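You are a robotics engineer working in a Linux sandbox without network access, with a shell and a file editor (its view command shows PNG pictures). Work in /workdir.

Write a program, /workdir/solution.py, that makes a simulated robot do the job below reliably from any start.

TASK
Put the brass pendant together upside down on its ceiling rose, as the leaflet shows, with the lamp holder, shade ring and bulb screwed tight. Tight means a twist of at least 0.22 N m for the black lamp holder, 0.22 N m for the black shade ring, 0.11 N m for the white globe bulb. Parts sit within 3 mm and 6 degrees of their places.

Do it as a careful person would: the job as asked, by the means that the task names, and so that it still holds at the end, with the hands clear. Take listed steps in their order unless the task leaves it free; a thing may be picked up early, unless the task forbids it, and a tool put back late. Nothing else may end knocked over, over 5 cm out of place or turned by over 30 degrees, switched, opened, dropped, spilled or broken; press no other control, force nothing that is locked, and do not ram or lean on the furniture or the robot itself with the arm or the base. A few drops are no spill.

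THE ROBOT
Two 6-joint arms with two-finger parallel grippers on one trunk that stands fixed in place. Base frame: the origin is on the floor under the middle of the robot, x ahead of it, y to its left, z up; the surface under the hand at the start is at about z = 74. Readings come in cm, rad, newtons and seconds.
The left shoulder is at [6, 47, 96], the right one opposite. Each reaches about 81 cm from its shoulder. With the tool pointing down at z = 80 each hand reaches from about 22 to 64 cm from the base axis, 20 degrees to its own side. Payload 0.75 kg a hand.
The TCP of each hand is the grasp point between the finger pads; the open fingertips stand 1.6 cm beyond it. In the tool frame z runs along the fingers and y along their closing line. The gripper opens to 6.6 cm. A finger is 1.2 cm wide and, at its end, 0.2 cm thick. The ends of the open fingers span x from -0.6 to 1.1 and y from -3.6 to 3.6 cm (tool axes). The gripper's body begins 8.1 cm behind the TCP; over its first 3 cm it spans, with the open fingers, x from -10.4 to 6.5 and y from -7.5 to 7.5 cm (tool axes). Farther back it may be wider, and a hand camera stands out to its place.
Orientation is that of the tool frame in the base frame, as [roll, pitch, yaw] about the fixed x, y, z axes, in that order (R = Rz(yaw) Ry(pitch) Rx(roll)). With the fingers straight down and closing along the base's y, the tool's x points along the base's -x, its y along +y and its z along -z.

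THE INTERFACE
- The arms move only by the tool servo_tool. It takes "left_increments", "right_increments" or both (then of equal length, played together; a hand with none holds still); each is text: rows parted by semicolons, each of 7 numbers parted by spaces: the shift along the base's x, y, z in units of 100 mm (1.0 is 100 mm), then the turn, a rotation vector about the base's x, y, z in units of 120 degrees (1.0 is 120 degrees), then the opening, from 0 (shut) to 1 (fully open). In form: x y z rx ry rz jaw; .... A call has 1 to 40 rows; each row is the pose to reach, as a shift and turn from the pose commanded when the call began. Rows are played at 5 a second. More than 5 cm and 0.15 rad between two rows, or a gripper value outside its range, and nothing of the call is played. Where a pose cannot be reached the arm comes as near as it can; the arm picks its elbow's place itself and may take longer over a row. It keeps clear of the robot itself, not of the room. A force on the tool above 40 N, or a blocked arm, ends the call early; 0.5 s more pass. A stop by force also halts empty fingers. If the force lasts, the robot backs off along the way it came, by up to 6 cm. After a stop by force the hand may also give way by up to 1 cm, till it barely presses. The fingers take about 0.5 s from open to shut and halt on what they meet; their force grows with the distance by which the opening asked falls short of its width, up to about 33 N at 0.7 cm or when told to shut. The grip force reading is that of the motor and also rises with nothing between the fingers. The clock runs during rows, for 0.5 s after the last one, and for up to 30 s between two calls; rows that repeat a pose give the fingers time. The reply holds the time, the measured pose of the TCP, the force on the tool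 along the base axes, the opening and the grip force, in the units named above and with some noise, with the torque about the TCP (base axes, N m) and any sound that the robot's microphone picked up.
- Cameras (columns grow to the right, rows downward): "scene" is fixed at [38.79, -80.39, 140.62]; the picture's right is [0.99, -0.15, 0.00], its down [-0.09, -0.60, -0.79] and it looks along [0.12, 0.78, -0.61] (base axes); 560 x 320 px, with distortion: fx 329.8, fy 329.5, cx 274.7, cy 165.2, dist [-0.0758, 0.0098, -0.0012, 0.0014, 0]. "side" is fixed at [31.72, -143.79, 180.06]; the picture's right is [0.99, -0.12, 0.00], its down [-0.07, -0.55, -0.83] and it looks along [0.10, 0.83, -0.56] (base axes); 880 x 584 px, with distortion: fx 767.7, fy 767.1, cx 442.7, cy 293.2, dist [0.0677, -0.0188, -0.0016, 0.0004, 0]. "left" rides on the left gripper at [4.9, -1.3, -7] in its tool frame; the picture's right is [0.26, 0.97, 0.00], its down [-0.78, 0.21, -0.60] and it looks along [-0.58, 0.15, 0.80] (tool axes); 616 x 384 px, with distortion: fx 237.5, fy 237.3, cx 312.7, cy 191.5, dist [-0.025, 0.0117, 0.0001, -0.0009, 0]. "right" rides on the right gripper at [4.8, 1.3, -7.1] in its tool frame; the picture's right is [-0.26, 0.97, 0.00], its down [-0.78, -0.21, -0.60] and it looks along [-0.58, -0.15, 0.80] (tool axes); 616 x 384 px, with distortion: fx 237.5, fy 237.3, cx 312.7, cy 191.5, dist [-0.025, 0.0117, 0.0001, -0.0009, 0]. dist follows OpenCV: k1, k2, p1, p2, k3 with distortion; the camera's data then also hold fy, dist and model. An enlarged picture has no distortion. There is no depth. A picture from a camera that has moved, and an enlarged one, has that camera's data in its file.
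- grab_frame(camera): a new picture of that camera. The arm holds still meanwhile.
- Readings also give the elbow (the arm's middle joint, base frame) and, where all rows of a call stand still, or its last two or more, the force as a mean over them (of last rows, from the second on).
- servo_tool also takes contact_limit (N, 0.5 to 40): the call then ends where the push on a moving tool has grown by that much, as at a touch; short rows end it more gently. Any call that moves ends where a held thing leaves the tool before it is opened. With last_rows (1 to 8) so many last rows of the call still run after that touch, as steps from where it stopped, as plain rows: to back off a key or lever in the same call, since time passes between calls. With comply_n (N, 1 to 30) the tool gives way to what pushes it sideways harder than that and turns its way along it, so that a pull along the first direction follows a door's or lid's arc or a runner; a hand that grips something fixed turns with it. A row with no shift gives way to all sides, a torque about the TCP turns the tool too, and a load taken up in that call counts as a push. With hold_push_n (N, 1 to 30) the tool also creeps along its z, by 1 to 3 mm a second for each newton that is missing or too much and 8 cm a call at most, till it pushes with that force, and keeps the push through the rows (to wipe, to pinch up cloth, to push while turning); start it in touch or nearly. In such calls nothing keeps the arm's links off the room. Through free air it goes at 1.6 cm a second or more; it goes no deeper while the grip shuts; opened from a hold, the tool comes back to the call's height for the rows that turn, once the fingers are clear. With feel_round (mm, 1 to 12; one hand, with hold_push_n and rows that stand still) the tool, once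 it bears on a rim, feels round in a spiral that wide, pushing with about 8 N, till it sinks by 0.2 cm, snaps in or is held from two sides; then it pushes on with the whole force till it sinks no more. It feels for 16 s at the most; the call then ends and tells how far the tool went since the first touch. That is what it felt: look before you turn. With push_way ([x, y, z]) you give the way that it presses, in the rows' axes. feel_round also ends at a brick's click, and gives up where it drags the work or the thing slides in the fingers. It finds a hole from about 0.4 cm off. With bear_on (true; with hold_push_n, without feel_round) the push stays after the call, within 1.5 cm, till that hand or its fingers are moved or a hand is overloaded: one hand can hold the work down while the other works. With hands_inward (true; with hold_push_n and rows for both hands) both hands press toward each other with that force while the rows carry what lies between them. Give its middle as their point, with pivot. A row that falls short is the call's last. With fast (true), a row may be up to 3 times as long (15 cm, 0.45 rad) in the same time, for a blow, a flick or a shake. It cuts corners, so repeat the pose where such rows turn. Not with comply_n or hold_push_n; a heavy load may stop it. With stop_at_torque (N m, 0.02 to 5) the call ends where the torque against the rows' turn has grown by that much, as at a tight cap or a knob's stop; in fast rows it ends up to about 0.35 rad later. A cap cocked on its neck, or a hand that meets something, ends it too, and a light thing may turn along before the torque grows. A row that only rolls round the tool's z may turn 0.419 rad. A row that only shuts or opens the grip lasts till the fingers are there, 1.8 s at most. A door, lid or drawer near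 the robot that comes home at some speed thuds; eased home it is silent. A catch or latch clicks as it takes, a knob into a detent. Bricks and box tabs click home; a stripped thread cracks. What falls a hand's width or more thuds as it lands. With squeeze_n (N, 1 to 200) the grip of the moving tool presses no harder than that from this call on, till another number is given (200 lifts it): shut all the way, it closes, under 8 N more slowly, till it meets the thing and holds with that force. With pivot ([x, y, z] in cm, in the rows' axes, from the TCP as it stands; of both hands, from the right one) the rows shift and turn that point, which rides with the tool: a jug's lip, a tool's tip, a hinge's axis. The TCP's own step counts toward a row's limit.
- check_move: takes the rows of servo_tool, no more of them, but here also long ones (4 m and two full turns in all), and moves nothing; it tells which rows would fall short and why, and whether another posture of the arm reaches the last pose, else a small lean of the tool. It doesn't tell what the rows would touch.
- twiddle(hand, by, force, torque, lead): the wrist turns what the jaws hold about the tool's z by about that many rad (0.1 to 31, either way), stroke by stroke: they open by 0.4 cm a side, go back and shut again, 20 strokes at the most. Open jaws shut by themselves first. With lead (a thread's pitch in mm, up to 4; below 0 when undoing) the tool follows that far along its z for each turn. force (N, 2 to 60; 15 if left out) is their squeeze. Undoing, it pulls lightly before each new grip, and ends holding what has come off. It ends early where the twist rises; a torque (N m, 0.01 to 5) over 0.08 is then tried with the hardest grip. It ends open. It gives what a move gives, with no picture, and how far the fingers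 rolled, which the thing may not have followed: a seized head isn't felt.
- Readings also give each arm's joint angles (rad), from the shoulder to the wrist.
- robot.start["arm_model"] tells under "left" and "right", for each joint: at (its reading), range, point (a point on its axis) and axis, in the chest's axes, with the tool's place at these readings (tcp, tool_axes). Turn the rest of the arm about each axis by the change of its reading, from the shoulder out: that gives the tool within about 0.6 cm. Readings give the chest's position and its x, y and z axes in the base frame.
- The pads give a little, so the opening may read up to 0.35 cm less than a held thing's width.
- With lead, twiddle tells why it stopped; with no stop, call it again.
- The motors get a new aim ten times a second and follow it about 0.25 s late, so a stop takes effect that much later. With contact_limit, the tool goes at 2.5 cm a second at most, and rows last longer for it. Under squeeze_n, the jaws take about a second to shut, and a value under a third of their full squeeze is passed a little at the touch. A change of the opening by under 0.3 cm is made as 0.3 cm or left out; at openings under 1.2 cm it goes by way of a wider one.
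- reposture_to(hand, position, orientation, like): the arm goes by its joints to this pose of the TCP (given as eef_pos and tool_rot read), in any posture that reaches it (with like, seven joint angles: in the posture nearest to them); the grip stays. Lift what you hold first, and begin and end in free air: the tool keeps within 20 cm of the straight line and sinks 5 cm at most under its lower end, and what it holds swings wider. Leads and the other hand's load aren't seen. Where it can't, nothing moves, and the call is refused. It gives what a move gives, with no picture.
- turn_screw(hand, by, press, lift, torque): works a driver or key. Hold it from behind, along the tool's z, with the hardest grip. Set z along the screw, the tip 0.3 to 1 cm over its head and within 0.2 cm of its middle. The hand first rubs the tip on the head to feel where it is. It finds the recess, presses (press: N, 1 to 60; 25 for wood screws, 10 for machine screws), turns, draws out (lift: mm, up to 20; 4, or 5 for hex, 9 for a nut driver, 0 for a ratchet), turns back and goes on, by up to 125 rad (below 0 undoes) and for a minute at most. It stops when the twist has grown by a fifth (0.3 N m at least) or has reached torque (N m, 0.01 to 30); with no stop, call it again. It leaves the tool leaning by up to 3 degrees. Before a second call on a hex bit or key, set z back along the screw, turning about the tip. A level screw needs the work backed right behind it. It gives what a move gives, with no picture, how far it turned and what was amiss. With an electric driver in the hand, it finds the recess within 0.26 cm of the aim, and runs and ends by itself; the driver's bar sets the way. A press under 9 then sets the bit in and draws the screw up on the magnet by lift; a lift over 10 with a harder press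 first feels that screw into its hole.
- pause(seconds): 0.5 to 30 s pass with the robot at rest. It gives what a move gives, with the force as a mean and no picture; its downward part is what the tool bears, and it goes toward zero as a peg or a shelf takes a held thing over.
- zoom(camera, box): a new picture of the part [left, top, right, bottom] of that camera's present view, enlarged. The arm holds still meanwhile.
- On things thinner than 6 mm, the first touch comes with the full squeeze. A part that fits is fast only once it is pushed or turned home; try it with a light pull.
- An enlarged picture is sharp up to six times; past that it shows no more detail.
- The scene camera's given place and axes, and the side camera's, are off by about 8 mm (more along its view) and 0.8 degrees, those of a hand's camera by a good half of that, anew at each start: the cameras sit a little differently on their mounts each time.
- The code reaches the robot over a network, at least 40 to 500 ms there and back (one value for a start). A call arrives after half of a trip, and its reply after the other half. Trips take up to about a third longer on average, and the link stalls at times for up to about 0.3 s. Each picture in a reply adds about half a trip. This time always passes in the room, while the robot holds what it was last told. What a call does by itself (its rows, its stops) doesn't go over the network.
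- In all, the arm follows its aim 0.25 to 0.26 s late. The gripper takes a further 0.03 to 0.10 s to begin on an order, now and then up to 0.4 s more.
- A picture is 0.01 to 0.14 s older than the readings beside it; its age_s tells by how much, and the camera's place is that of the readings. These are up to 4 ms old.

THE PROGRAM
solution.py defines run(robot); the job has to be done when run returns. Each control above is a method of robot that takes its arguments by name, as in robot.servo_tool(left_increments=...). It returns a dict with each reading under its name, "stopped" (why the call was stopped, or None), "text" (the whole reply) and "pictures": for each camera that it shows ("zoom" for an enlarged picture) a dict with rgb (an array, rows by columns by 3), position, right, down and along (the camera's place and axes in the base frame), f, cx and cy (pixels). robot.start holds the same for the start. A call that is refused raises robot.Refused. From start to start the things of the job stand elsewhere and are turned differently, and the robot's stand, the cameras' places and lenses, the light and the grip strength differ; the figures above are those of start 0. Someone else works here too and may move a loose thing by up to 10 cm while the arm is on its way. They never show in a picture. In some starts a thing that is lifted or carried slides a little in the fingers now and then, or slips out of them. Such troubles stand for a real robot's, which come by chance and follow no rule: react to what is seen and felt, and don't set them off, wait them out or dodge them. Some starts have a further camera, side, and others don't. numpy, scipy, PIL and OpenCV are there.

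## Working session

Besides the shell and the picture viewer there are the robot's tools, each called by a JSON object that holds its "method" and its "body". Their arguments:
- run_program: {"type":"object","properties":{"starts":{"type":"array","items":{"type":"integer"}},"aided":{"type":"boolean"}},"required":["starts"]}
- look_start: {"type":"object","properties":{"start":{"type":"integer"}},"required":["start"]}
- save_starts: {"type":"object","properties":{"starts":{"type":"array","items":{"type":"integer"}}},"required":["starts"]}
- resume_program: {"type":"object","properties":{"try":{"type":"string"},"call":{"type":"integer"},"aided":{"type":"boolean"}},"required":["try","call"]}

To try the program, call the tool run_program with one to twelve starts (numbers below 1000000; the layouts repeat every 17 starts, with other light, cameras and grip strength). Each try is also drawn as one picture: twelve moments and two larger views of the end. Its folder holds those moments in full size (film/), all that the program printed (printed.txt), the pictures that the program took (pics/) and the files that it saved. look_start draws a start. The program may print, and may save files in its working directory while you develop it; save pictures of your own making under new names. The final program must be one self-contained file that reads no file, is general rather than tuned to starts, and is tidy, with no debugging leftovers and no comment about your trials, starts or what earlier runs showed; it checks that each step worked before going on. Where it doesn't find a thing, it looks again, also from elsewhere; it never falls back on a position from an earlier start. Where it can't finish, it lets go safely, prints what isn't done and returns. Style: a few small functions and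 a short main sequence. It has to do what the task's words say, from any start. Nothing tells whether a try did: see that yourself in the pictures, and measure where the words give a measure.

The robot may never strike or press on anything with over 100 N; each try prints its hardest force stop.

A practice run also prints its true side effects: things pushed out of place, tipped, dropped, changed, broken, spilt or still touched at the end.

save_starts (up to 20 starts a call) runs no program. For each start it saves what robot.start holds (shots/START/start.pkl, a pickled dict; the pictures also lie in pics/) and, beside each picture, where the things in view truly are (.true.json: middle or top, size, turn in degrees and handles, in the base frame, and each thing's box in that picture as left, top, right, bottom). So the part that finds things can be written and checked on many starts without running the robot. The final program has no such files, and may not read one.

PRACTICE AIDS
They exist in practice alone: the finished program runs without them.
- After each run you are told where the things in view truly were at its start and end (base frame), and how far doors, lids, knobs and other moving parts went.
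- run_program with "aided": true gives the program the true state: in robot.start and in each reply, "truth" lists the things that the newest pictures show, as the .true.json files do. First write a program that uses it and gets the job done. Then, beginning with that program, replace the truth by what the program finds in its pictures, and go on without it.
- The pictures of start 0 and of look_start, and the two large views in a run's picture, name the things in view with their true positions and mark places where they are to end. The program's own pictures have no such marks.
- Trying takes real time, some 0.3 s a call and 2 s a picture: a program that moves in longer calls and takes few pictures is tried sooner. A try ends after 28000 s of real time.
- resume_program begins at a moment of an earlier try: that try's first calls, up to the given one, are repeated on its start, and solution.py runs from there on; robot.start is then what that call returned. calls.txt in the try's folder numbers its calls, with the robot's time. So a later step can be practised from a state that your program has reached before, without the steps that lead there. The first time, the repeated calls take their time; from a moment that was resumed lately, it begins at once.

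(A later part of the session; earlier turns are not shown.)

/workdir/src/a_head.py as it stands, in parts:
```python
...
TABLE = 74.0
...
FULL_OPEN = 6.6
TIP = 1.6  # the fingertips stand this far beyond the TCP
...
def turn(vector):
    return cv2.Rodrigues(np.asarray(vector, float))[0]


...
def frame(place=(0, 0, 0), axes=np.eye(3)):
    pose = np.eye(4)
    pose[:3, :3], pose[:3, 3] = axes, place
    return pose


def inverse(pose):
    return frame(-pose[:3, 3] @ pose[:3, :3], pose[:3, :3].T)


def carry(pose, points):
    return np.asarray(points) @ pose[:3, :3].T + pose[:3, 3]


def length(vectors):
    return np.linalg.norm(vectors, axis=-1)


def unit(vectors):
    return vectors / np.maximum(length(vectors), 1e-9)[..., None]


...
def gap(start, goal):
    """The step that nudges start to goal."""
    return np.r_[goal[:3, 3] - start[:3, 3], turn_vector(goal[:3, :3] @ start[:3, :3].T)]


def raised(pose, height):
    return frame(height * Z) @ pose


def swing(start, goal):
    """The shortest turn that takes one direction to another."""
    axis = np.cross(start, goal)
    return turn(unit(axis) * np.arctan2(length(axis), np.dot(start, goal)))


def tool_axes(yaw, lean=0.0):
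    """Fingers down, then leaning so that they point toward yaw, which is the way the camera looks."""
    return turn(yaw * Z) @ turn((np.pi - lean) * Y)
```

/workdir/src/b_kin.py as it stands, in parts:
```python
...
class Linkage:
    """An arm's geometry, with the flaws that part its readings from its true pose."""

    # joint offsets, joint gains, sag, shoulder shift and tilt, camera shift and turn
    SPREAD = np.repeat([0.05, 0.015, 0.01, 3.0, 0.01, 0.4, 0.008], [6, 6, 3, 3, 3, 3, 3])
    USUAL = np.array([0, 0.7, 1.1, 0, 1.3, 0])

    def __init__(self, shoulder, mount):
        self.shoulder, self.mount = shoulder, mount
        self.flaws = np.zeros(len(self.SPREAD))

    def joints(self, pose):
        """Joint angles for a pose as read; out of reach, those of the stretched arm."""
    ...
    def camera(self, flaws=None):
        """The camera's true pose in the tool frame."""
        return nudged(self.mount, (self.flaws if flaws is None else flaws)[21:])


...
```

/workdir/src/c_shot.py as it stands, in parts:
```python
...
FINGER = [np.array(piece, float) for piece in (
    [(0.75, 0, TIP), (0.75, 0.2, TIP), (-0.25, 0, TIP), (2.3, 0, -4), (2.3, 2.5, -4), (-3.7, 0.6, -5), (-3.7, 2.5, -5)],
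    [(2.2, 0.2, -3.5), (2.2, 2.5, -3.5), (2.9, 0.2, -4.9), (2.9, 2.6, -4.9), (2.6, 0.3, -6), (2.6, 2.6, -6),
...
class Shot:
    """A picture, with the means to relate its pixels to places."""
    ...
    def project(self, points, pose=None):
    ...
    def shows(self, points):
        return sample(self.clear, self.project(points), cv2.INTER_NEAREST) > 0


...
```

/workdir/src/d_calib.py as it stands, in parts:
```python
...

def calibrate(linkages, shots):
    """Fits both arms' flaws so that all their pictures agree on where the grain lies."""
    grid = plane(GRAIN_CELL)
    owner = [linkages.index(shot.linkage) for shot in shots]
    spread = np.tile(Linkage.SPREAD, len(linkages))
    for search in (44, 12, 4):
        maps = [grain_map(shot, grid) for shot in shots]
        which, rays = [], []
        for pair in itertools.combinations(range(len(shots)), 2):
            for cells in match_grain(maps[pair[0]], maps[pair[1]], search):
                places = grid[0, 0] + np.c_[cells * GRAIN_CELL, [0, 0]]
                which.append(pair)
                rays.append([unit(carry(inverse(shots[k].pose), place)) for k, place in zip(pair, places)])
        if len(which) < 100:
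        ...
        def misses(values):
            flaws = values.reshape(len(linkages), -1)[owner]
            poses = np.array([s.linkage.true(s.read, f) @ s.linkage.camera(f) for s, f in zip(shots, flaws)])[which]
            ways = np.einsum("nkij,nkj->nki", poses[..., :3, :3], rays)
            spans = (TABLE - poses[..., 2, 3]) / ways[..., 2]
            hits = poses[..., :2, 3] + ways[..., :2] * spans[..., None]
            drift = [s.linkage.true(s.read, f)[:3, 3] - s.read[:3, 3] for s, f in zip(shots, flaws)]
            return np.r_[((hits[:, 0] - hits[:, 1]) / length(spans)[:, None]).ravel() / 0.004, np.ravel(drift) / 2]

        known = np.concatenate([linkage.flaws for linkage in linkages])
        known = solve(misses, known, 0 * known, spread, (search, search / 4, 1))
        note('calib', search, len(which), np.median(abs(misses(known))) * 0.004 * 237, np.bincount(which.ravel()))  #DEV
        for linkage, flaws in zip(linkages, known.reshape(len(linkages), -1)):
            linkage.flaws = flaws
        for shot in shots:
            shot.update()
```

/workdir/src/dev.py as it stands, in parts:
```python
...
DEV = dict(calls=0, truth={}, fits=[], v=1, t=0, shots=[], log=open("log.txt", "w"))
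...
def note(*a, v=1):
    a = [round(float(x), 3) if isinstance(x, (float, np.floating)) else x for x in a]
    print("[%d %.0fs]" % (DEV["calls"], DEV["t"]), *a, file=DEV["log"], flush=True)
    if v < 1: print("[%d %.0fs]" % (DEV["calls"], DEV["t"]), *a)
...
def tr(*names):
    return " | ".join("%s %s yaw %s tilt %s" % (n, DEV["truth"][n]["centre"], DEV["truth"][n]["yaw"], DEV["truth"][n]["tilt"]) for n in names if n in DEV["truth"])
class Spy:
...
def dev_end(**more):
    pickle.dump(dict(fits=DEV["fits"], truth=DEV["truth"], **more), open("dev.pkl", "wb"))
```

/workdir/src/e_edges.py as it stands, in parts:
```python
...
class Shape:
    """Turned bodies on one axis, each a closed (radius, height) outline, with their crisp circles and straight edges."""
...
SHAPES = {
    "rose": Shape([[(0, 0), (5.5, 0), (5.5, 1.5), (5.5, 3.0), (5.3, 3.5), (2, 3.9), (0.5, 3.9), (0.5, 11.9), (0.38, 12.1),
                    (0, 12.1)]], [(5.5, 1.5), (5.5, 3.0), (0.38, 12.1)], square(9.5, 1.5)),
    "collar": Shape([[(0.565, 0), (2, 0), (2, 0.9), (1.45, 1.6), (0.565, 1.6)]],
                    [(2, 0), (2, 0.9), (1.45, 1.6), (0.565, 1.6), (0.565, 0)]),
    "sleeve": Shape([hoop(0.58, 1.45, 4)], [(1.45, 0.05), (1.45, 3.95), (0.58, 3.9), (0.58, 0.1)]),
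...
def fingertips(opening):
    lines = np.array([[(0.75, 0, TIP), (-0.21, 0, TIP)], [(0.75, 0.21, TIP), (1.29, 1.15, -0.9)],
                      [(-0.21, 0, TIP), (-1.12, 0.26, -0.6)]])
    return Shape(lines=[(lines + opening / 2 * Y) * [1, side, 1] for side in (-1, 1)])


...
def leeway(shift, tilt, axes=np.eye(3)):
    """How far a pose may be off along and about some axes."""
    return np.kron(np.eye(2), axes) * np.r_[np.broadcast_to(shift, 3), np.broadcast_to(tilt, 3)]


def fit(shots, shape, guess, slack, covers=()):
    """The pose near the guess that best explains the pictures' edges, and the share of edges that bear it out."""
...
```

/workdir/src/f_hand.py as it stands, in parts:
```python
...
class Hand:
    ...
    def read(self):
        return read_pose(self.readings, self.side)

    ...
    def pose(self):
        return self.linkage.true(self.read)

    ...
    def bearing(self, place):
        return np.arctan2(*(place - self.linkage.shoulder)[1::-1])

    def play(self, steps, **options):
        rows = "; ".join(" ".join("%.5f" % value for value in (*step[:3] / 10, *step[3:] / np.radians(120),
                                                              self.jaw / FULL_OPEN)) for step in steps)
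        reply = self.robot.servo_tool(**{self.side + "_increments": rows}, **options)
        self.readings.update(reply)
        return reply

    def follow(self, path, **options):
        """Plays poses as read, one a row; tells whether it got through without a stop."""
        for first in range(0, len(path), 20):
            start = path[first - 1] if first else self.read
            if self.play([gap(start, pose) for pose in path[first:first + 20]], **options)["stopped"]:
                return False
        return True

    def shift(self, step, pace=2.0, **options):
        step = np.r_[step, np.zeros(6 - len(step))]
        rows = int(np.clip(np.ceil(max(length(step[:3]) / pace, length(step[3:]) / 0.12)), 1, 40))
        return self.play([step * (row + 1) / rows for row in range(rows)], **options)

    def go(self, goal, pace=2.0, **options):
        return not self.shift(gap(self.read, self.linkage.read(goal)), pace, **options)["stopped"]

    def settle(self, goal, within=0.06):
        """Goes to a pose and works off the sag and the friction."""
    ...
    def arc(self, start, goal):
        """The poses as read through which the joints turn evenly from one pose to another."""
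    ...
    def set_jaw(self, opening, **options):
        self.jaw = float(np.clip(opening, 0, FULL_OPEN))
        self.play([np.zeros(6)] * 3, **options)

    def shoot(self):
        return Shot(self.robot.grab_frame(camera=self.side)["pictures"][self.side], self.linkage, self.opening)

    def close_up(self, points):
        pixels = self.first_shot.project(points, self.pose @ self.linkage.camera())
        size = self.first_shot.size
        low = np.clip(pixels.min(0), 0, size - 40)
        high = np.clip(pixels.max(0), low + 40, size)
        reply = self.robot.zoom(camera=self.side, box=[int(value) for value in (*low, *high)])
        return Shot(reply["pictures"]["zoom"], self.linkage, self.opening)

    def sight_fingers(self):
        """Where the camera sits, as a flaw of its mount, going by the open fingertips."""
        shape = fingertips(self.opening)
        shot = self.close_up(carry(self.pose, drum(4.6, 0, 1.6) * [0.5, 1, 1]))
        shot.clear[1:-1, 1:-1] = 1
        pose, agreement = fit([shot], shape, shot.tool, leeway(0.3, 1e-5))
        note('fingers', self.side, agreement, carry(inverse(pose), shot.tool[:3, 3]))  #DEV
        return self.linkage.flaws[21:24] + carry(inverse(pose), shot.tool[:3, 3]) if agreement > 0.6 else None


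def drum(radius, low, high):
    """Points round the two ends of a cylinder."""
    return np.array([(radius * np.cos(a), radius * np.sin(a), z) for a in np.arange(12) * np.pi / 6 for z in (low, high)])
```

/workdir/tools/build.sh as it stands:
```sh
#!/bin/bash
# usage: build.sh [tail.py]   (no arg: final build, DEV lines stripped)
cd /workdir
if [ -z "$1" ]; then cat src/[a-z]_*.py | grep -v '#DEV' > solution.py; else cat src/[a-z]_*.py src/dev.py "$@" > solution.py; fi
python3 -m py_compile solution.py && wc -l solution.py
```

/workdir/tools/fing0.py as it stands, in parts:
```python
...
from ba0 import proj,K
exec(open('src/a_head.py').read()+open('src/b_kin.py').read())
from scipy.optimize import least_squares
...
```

```bash
cd /workdir
python3 - <<'EOF'
import re
def sub(f,a,b):
    s=open(f).read(); assert a in s,(f,a); open(f,'w').write(s.replace(a,b))
sub('src/e_edges.py','''[[(0.75, 0, TIP), (-0.21, 0, TIP)], [(0.75, 0.21, TIP), (1.29, 1.15, -0.9)],
                      [(-0.21, 0, TIP), (-1.12, 0.26, -0.6)]])
    return Shape(lines=[(lines + opening / 2 * Y) * [1, side, 1] for''','''[[(0.82, 0, TIP), (-0.14, 0, TIP)], [(0.82, 0.21, TIP), (1.36, 1.15, -0.9)],
                      [(-0.14, 0, TIP), (-1.05, 0.26, -0.6)]])
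    return Shape(lines=[(lines + opening / 2 * Y) * [1, side, 1] + 0.04 * Y for''')
sub('src/c_shot.py','(0.75, 0, TIP), (0.75, 0.2, TIP), (-0.25, 0, TIP)','(0.85, 0, TIP), (0.85, 0.2, TIP), (-0.15, 0, TIP)')
sub('src/b_kin.py','''len(self.SPREAD))
''','''len(self.SPREAD))
        self.tips = None  # the point between the fingertips, as the camera sees it
''')
sub('src/d_calib.py','def calibrate(linkages, shots):','def calibrate(linkages, shots, searches):')
sub('src/d_calib.py','in (44, 12, 4):','in searches:')
sub('src/d_calib.py','''            return np.r_[((hits[:, 0] - hits[:, 1]) / length(spans)[:, None]).ravel() / 0.004, np.ravel(drift) / 2]
''','''            tips = [carry(s.linkage.camera(f), s.linkage.tips) - TIP * Z for s, f in zip(shots, flaws)
                    if s.linkage.tips is not None]
            apart = (hits[:, 0] - hits[:, 1]) / length(spans)[:, None]
            return np.r_[apart.ravel() / 0.003, np.ravel(drift) / 2, np.ravel(tips) / 0.07]
''')
sub('src/d_calib.py','0.004 * 237','0.003 * 237')
sub('src/b_kin.py','[0.05, 0.015, 0.01, 3.0, 0.01,','[0.05, 0.005, 0.005, 1.0, 0.005,')
sub('src/f_hand.py','''        """Where the camera sits, as a flaw of its mount, going by the open fingertips."""
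''','')
sub('src/f_hand.py','''        return self.linkage.flaws[21:24] + carry(inverse(pose), shot.tool[:3, 3]) if agreement > 0.6 else None
''','''        if agreement > 0.55:
            self.linkage.tips = carry(inverse(shot.pose) @ pose, TIP * Z)
''')
EOF
cat > tools/sub.py <<'EOF'
def sub(f,a,b):
    f='/workdir/src/'+f if '/' not in f else f
    s=open(f).read(); assert s.count(a)==1,(f,s.count(a),a); open(f,'w').write(s.replace(a,b))
def redef(f,start,end,new):
    f='/workdir/src/'+f if '/' not in f else f
    s=open(f).read(); a=s.index(start); b=s.index(end,a+1) if end else len(s); open(f,'w').write(s[:a]+new+s[b:])
EOF
cat > exp/base.py <<'EOF'
SURVEY = [(30, 10, 103, 0, 0), (44, 10, 96, -35, 20), (44, 16, 99, -130, 0), (52, 28, 98, 0, 0), (52, 36, 98, 140, 0), (42, 38, 87, 70, 0),
          (50, 38, 88, 0, 30), (42, 42, 87, -100, 0), (36, 32, 94, -60, -20), (27, 40, 103, 0, 0)]
STEM = Shape([[(0, 9), (0.5, 9), (0.5, 11.9), (0.38, 12.1), (0, 12.1)]], [(0.38, 12.1)])
def place(h, x, y, z, yaw, lean): return frame((x, y * h.sign, z), tool_axes(np.radians(yaw) * h.sign, np.radians(lean)))
def swingto(h, p): h.follow(h.arc(h.pose, p))
def setup(robot):
    robot = Spy(robot); readings = dict(robot.start)
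    hands = [Hand(robot, s, readings) for s in ("left", "right")]
    shots = [h.first_shot for h in hands]
    swingto(hands[1], place(hands[1], *SURVEY[-1]))
    for h in hands:
        for s in SURVEY:
            swingto(h, place(h, *s)); h.play([np.zeros(6)] * 2)
            shots.append(h.shoot())
    calibrate([h.linkage for h in hands], shots, (44,))
    for h in hands: h.sight_fingers()
    calibrate([h.linkage for h in hands], shots, (6,))
    W = {}
    for n, t in DEV["truth"].items():
        if n not in SHAPES: continue
        g = frame([*t["centre"][:2], TABLE], turn(np.radians(t["yaw"]) * Z))
        if n == "bulb":
            R = turn(np.radians(t["yaw"]) * Z) @ turn(np.radians(78) * X); g = frame(t["centre"] - 3.55 * R[:, 2], R); W[n] = g; continue
        pts = carry(g, drum(SHAPES[n].radius, 0, SHAPES[n].height))
        ss = sorted(shots, key=lambda s: -s.shows(pts).mean() ** 3 / length(s.pose[:3, 3] - g[:3, 3]))[:4]
        W[n], q = fit(ss, SHAPES[n], g, leeway([.5, .5, .2], [1e-4, 1e-4, .03]))
        note(n, q, W[n][:3, 3] - g[:3, 3])
    return robot, hands, W
def locate(h, shape, guess, slack, covers=(), margin=1.0, low=0):
    shot = h.close_up(carry(guess, drum(shape.radius + margin, low, shape.height)))
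    p, q = fit([shot], shape, guess, slack, covers)
    g = gap(guess, p); note("  locate", q, g[:3], np.degrees(g[3:]))
    return p, q, shot
TIPZ = dict(collar=0.15, sleeve=1.8, boss=0.55, holder=2.6, washer=0.12, ring=0.2, rose=4.5)
def grasp_pose(p, n, axes, gx=0.15):
    drop = min((axes @ (x, 0, TIP))[2] for x in (-0.2, 0.85))
    place = p[:3, 3] - axes @ (gx, 0, 1.2); place[2] = p[2, 3] + TIPZ[n] - drop
    return frame(place, axes)
def inhand(h):
    p, q, shot = locate(h, SHAPES[h.load], h.pose @ h.hold, leeway([.2, .1, .2], [.03, .08, .03], h.pose[:3, :3]), margin=0.6)
    h.hold = inverse(shot.tool) @ p
    note("  hold", h.hold[:3, 3], np.degrees(h.hold[:2, 2]), "centre", carry(p, SHAPES[h.load].height / 2 * Z), "tilt", np.degrees(np.arccos(p[2, 2])), tr(h.load))
def pick(h, W, n, axes, squeeze=200, lift=5):
    note("PICK", n)
    g = grasp_pose(W[n], n, axes)
    swingto(h, raised(g, 14)); h.settle(raised(g, 4), .15)
    W[n], q, _ = locate(h, SHAPES[n], W[n], leeway([.3, .3, .1], 1e-4))
    g = grasp_pose(W[n], n, axes)
    h.settle(raised(g, 1.0), .1); h.settle(g)
    h.set_jaw(0, squeeze_n=squeeze)
    h.load, h.hold = n, inverse(h.pose) @ W[n]
    h.shift(lift * Z); h.play([np.zeros(6)] * 2)
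    inhand(h)
def holding_at(h, spot, axes):
    """tool pose with the held part upright, its foot at spot"""
    R = swing(axes @ h.hold[:3, 2], Z) @ axes
    return frame(spot - R @ h.hold[:3, 3], R)
def over_stem(h, W, axes):
    tip = carry(W["rose"], 12.1 * Z)
    h.go(raised(h.pose, 92 - h.pose[2, 3]))
    g = holding_at(h, tip + 3 * Z - unit(axes[:, 0] * [1, 1, 0]) * 3.3 * (axes[2, 2] < -.97), axes)
    swingto(h, raised(g, 1)); h.settle(g, .15)
    inhand(h); covers = [(SHAPES[h.load], h.pose @ h.hold)]
    W["rose"], q, _ = locate(h, SHAPES["rose"], W["rose"], leeway([.3, .3, .01], [1e-4, 1e-4, .03]), covers, 5)
    p, q, _ = locate(h, STEM, W["rose"], leeway([.1, .1, .001], 1e-4), covers, 1, 9)
    tip = carry(p, 12.1 * Z)
    h.settle(holding_at(h, tip + 1.5 * Z, axes), .15)
    h.settle(holding_at(h, tip + .4 * Z, axes), .04); inhand(h); note(tr("rose"), tip)
    return tip
def foot(h): return (h.pose @ h.hold)[:3, 3]
def release(h, up=8):
    h.set_jaw(FULL_OPEN); n = h.load; h.load = None; h.shift(up * Z); h.shoot(); note("released", tr(n, "rose"))
def side(robot, P, half=8):
    s = Shot(robot.start["pictures"]["side"]); uv = s.project(np.array(P) + drum(half, -half * .5, half * .5))
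    robot.zoom(camera="side", box=[int(v) for v in (*uv.min(0), *uv.max(0))])
EOF
cat > exp/e2.py <<'EOF'
def run(robot):
    robot, (L, R), W = setup(robot)
    try:
        for n, lean, seat in (("collar", 0, 3.9), ("sleeve", 33, 5.5), ("boss", 0, 9.5), ("holder", 0, 11.1)):
            h = L
            pick(h, W, n, tool_axes(h.bearing(W[n][:3, 3]), np.radians(lean)))
            axes = tool_axes(h.bearing(W["rose"][:3, 3]), np.radians(lean))
            tip = over_stem(h, W, axes); side(robot, tip)
            h.shift(-1.6 * Z, 0.15, contact_limit=4); note("foot-tip", foot(h) - tip); inhand(h); note("foot-tip", foot(h) - tip)
            if foot(h)[2] > tip[2] - 0.3:
                h.play([np.zeros(6)] * 3, hold_push_n=5, feel_round=4, push_way=[0, 0, -1]); inhand(h); note("foot-tip", foot(h) - tip)
            side(robot, tip)
            if n != "holder":
                h.go(holding_at(h, tip + (seat + .1 - 12.1) * Z, axes), .5, contact_limit=8); inhand(h); note("foot-tip", foot(h) - tip)
                release(h, 93 - h.pose[2, 3])
        for k in range(5):
            r = robot.twiddle(hand="left", by=6.3, force=15, torque=0.26, lead=2); h.shoot(); note(tr("holder", "rose"), foot(h) - tip); side(robot, tip)
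    finally:
        dev_end(flaws=[h.linkage.flaws for h in (L, R)], W=W)
EOF
tools/build.sh exp/base.py exp/e2.py
```

```text
729 solution.py
```

{"method": "run_program", "body": {"starts": [8], "aided": true}}

```text
start 8: the program ran to its end; ended at 581 s after 304 calls; force stops 0; side effects: pend holder is still touched; picture: runs/007_start8/film.png
truly, at the start (base frame, cm): pendant ceiling rose middle [36.7, 0.0, 80.0], turned 6.0 degrees; small brass collar middle [33.0, 36.9, 74.8], turned 74.0 degrees; walnut sleeve middle [54.6, -1.0, 76.0], turned 50.0 degrees; wide brass boss middle [24.0, 19.8, 74.8], turned -117.0 degrees; brass dome shade middle [41.7, -35.9, 76.1], turned 92.0 degrees; red heat washer middle [26.1, -17.1, 74.4], turned 106.0 degrees; black lamp holder middle [36.6, 21.3, 76.3], turned 153.0 degrees; black shade ring middle [27.6, -34.9, 74.6], turned -113.0 degrees; white globe bulb middle [57.7, 17.8, 76.0], turned 177.0 degrees; bulb block middle [50.3, 28.9, 75.0], turned -117.0 degrees; pendant leaflet middle [70.0, 4.9, 87.3], turned -89.0 degrees
truly, at the end (base frame, cm): pendant ceiling rose middle [36.5, 0.5, 80.0], turned 7.0 degrees; small brass collar middle [36.5, 0.5, 78.6], turned 53.0 degrees; walnut sleeve middle [36.5, 0.5, 81.4], turned 32.0 degrees; wide brass boss middle [36.5, 0.5, 84.2], turned -127.0 degrees; brass dome shade middle [41.7, -35.9, 76.1], turned 92.0 degrees; red heat washer middle [26.1, -17.1, 74.4], turned 106.0 degrees; black lamp holder middle [36.5, 0.5, 87.6], turned 14.0 degrees; black shade ring middle [27.6, -34.9, 74.6], turned -113.0 degrees; white globe bulb middle [57.7, 17.8, 76.0], turned 177.0 degrees; pendant leaflet middle [70.0, 4.9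, 87.3], turned -89.0 degrees; bulb block middle [50.3, 28.9, 75.0], turned -117.0 degrees
```

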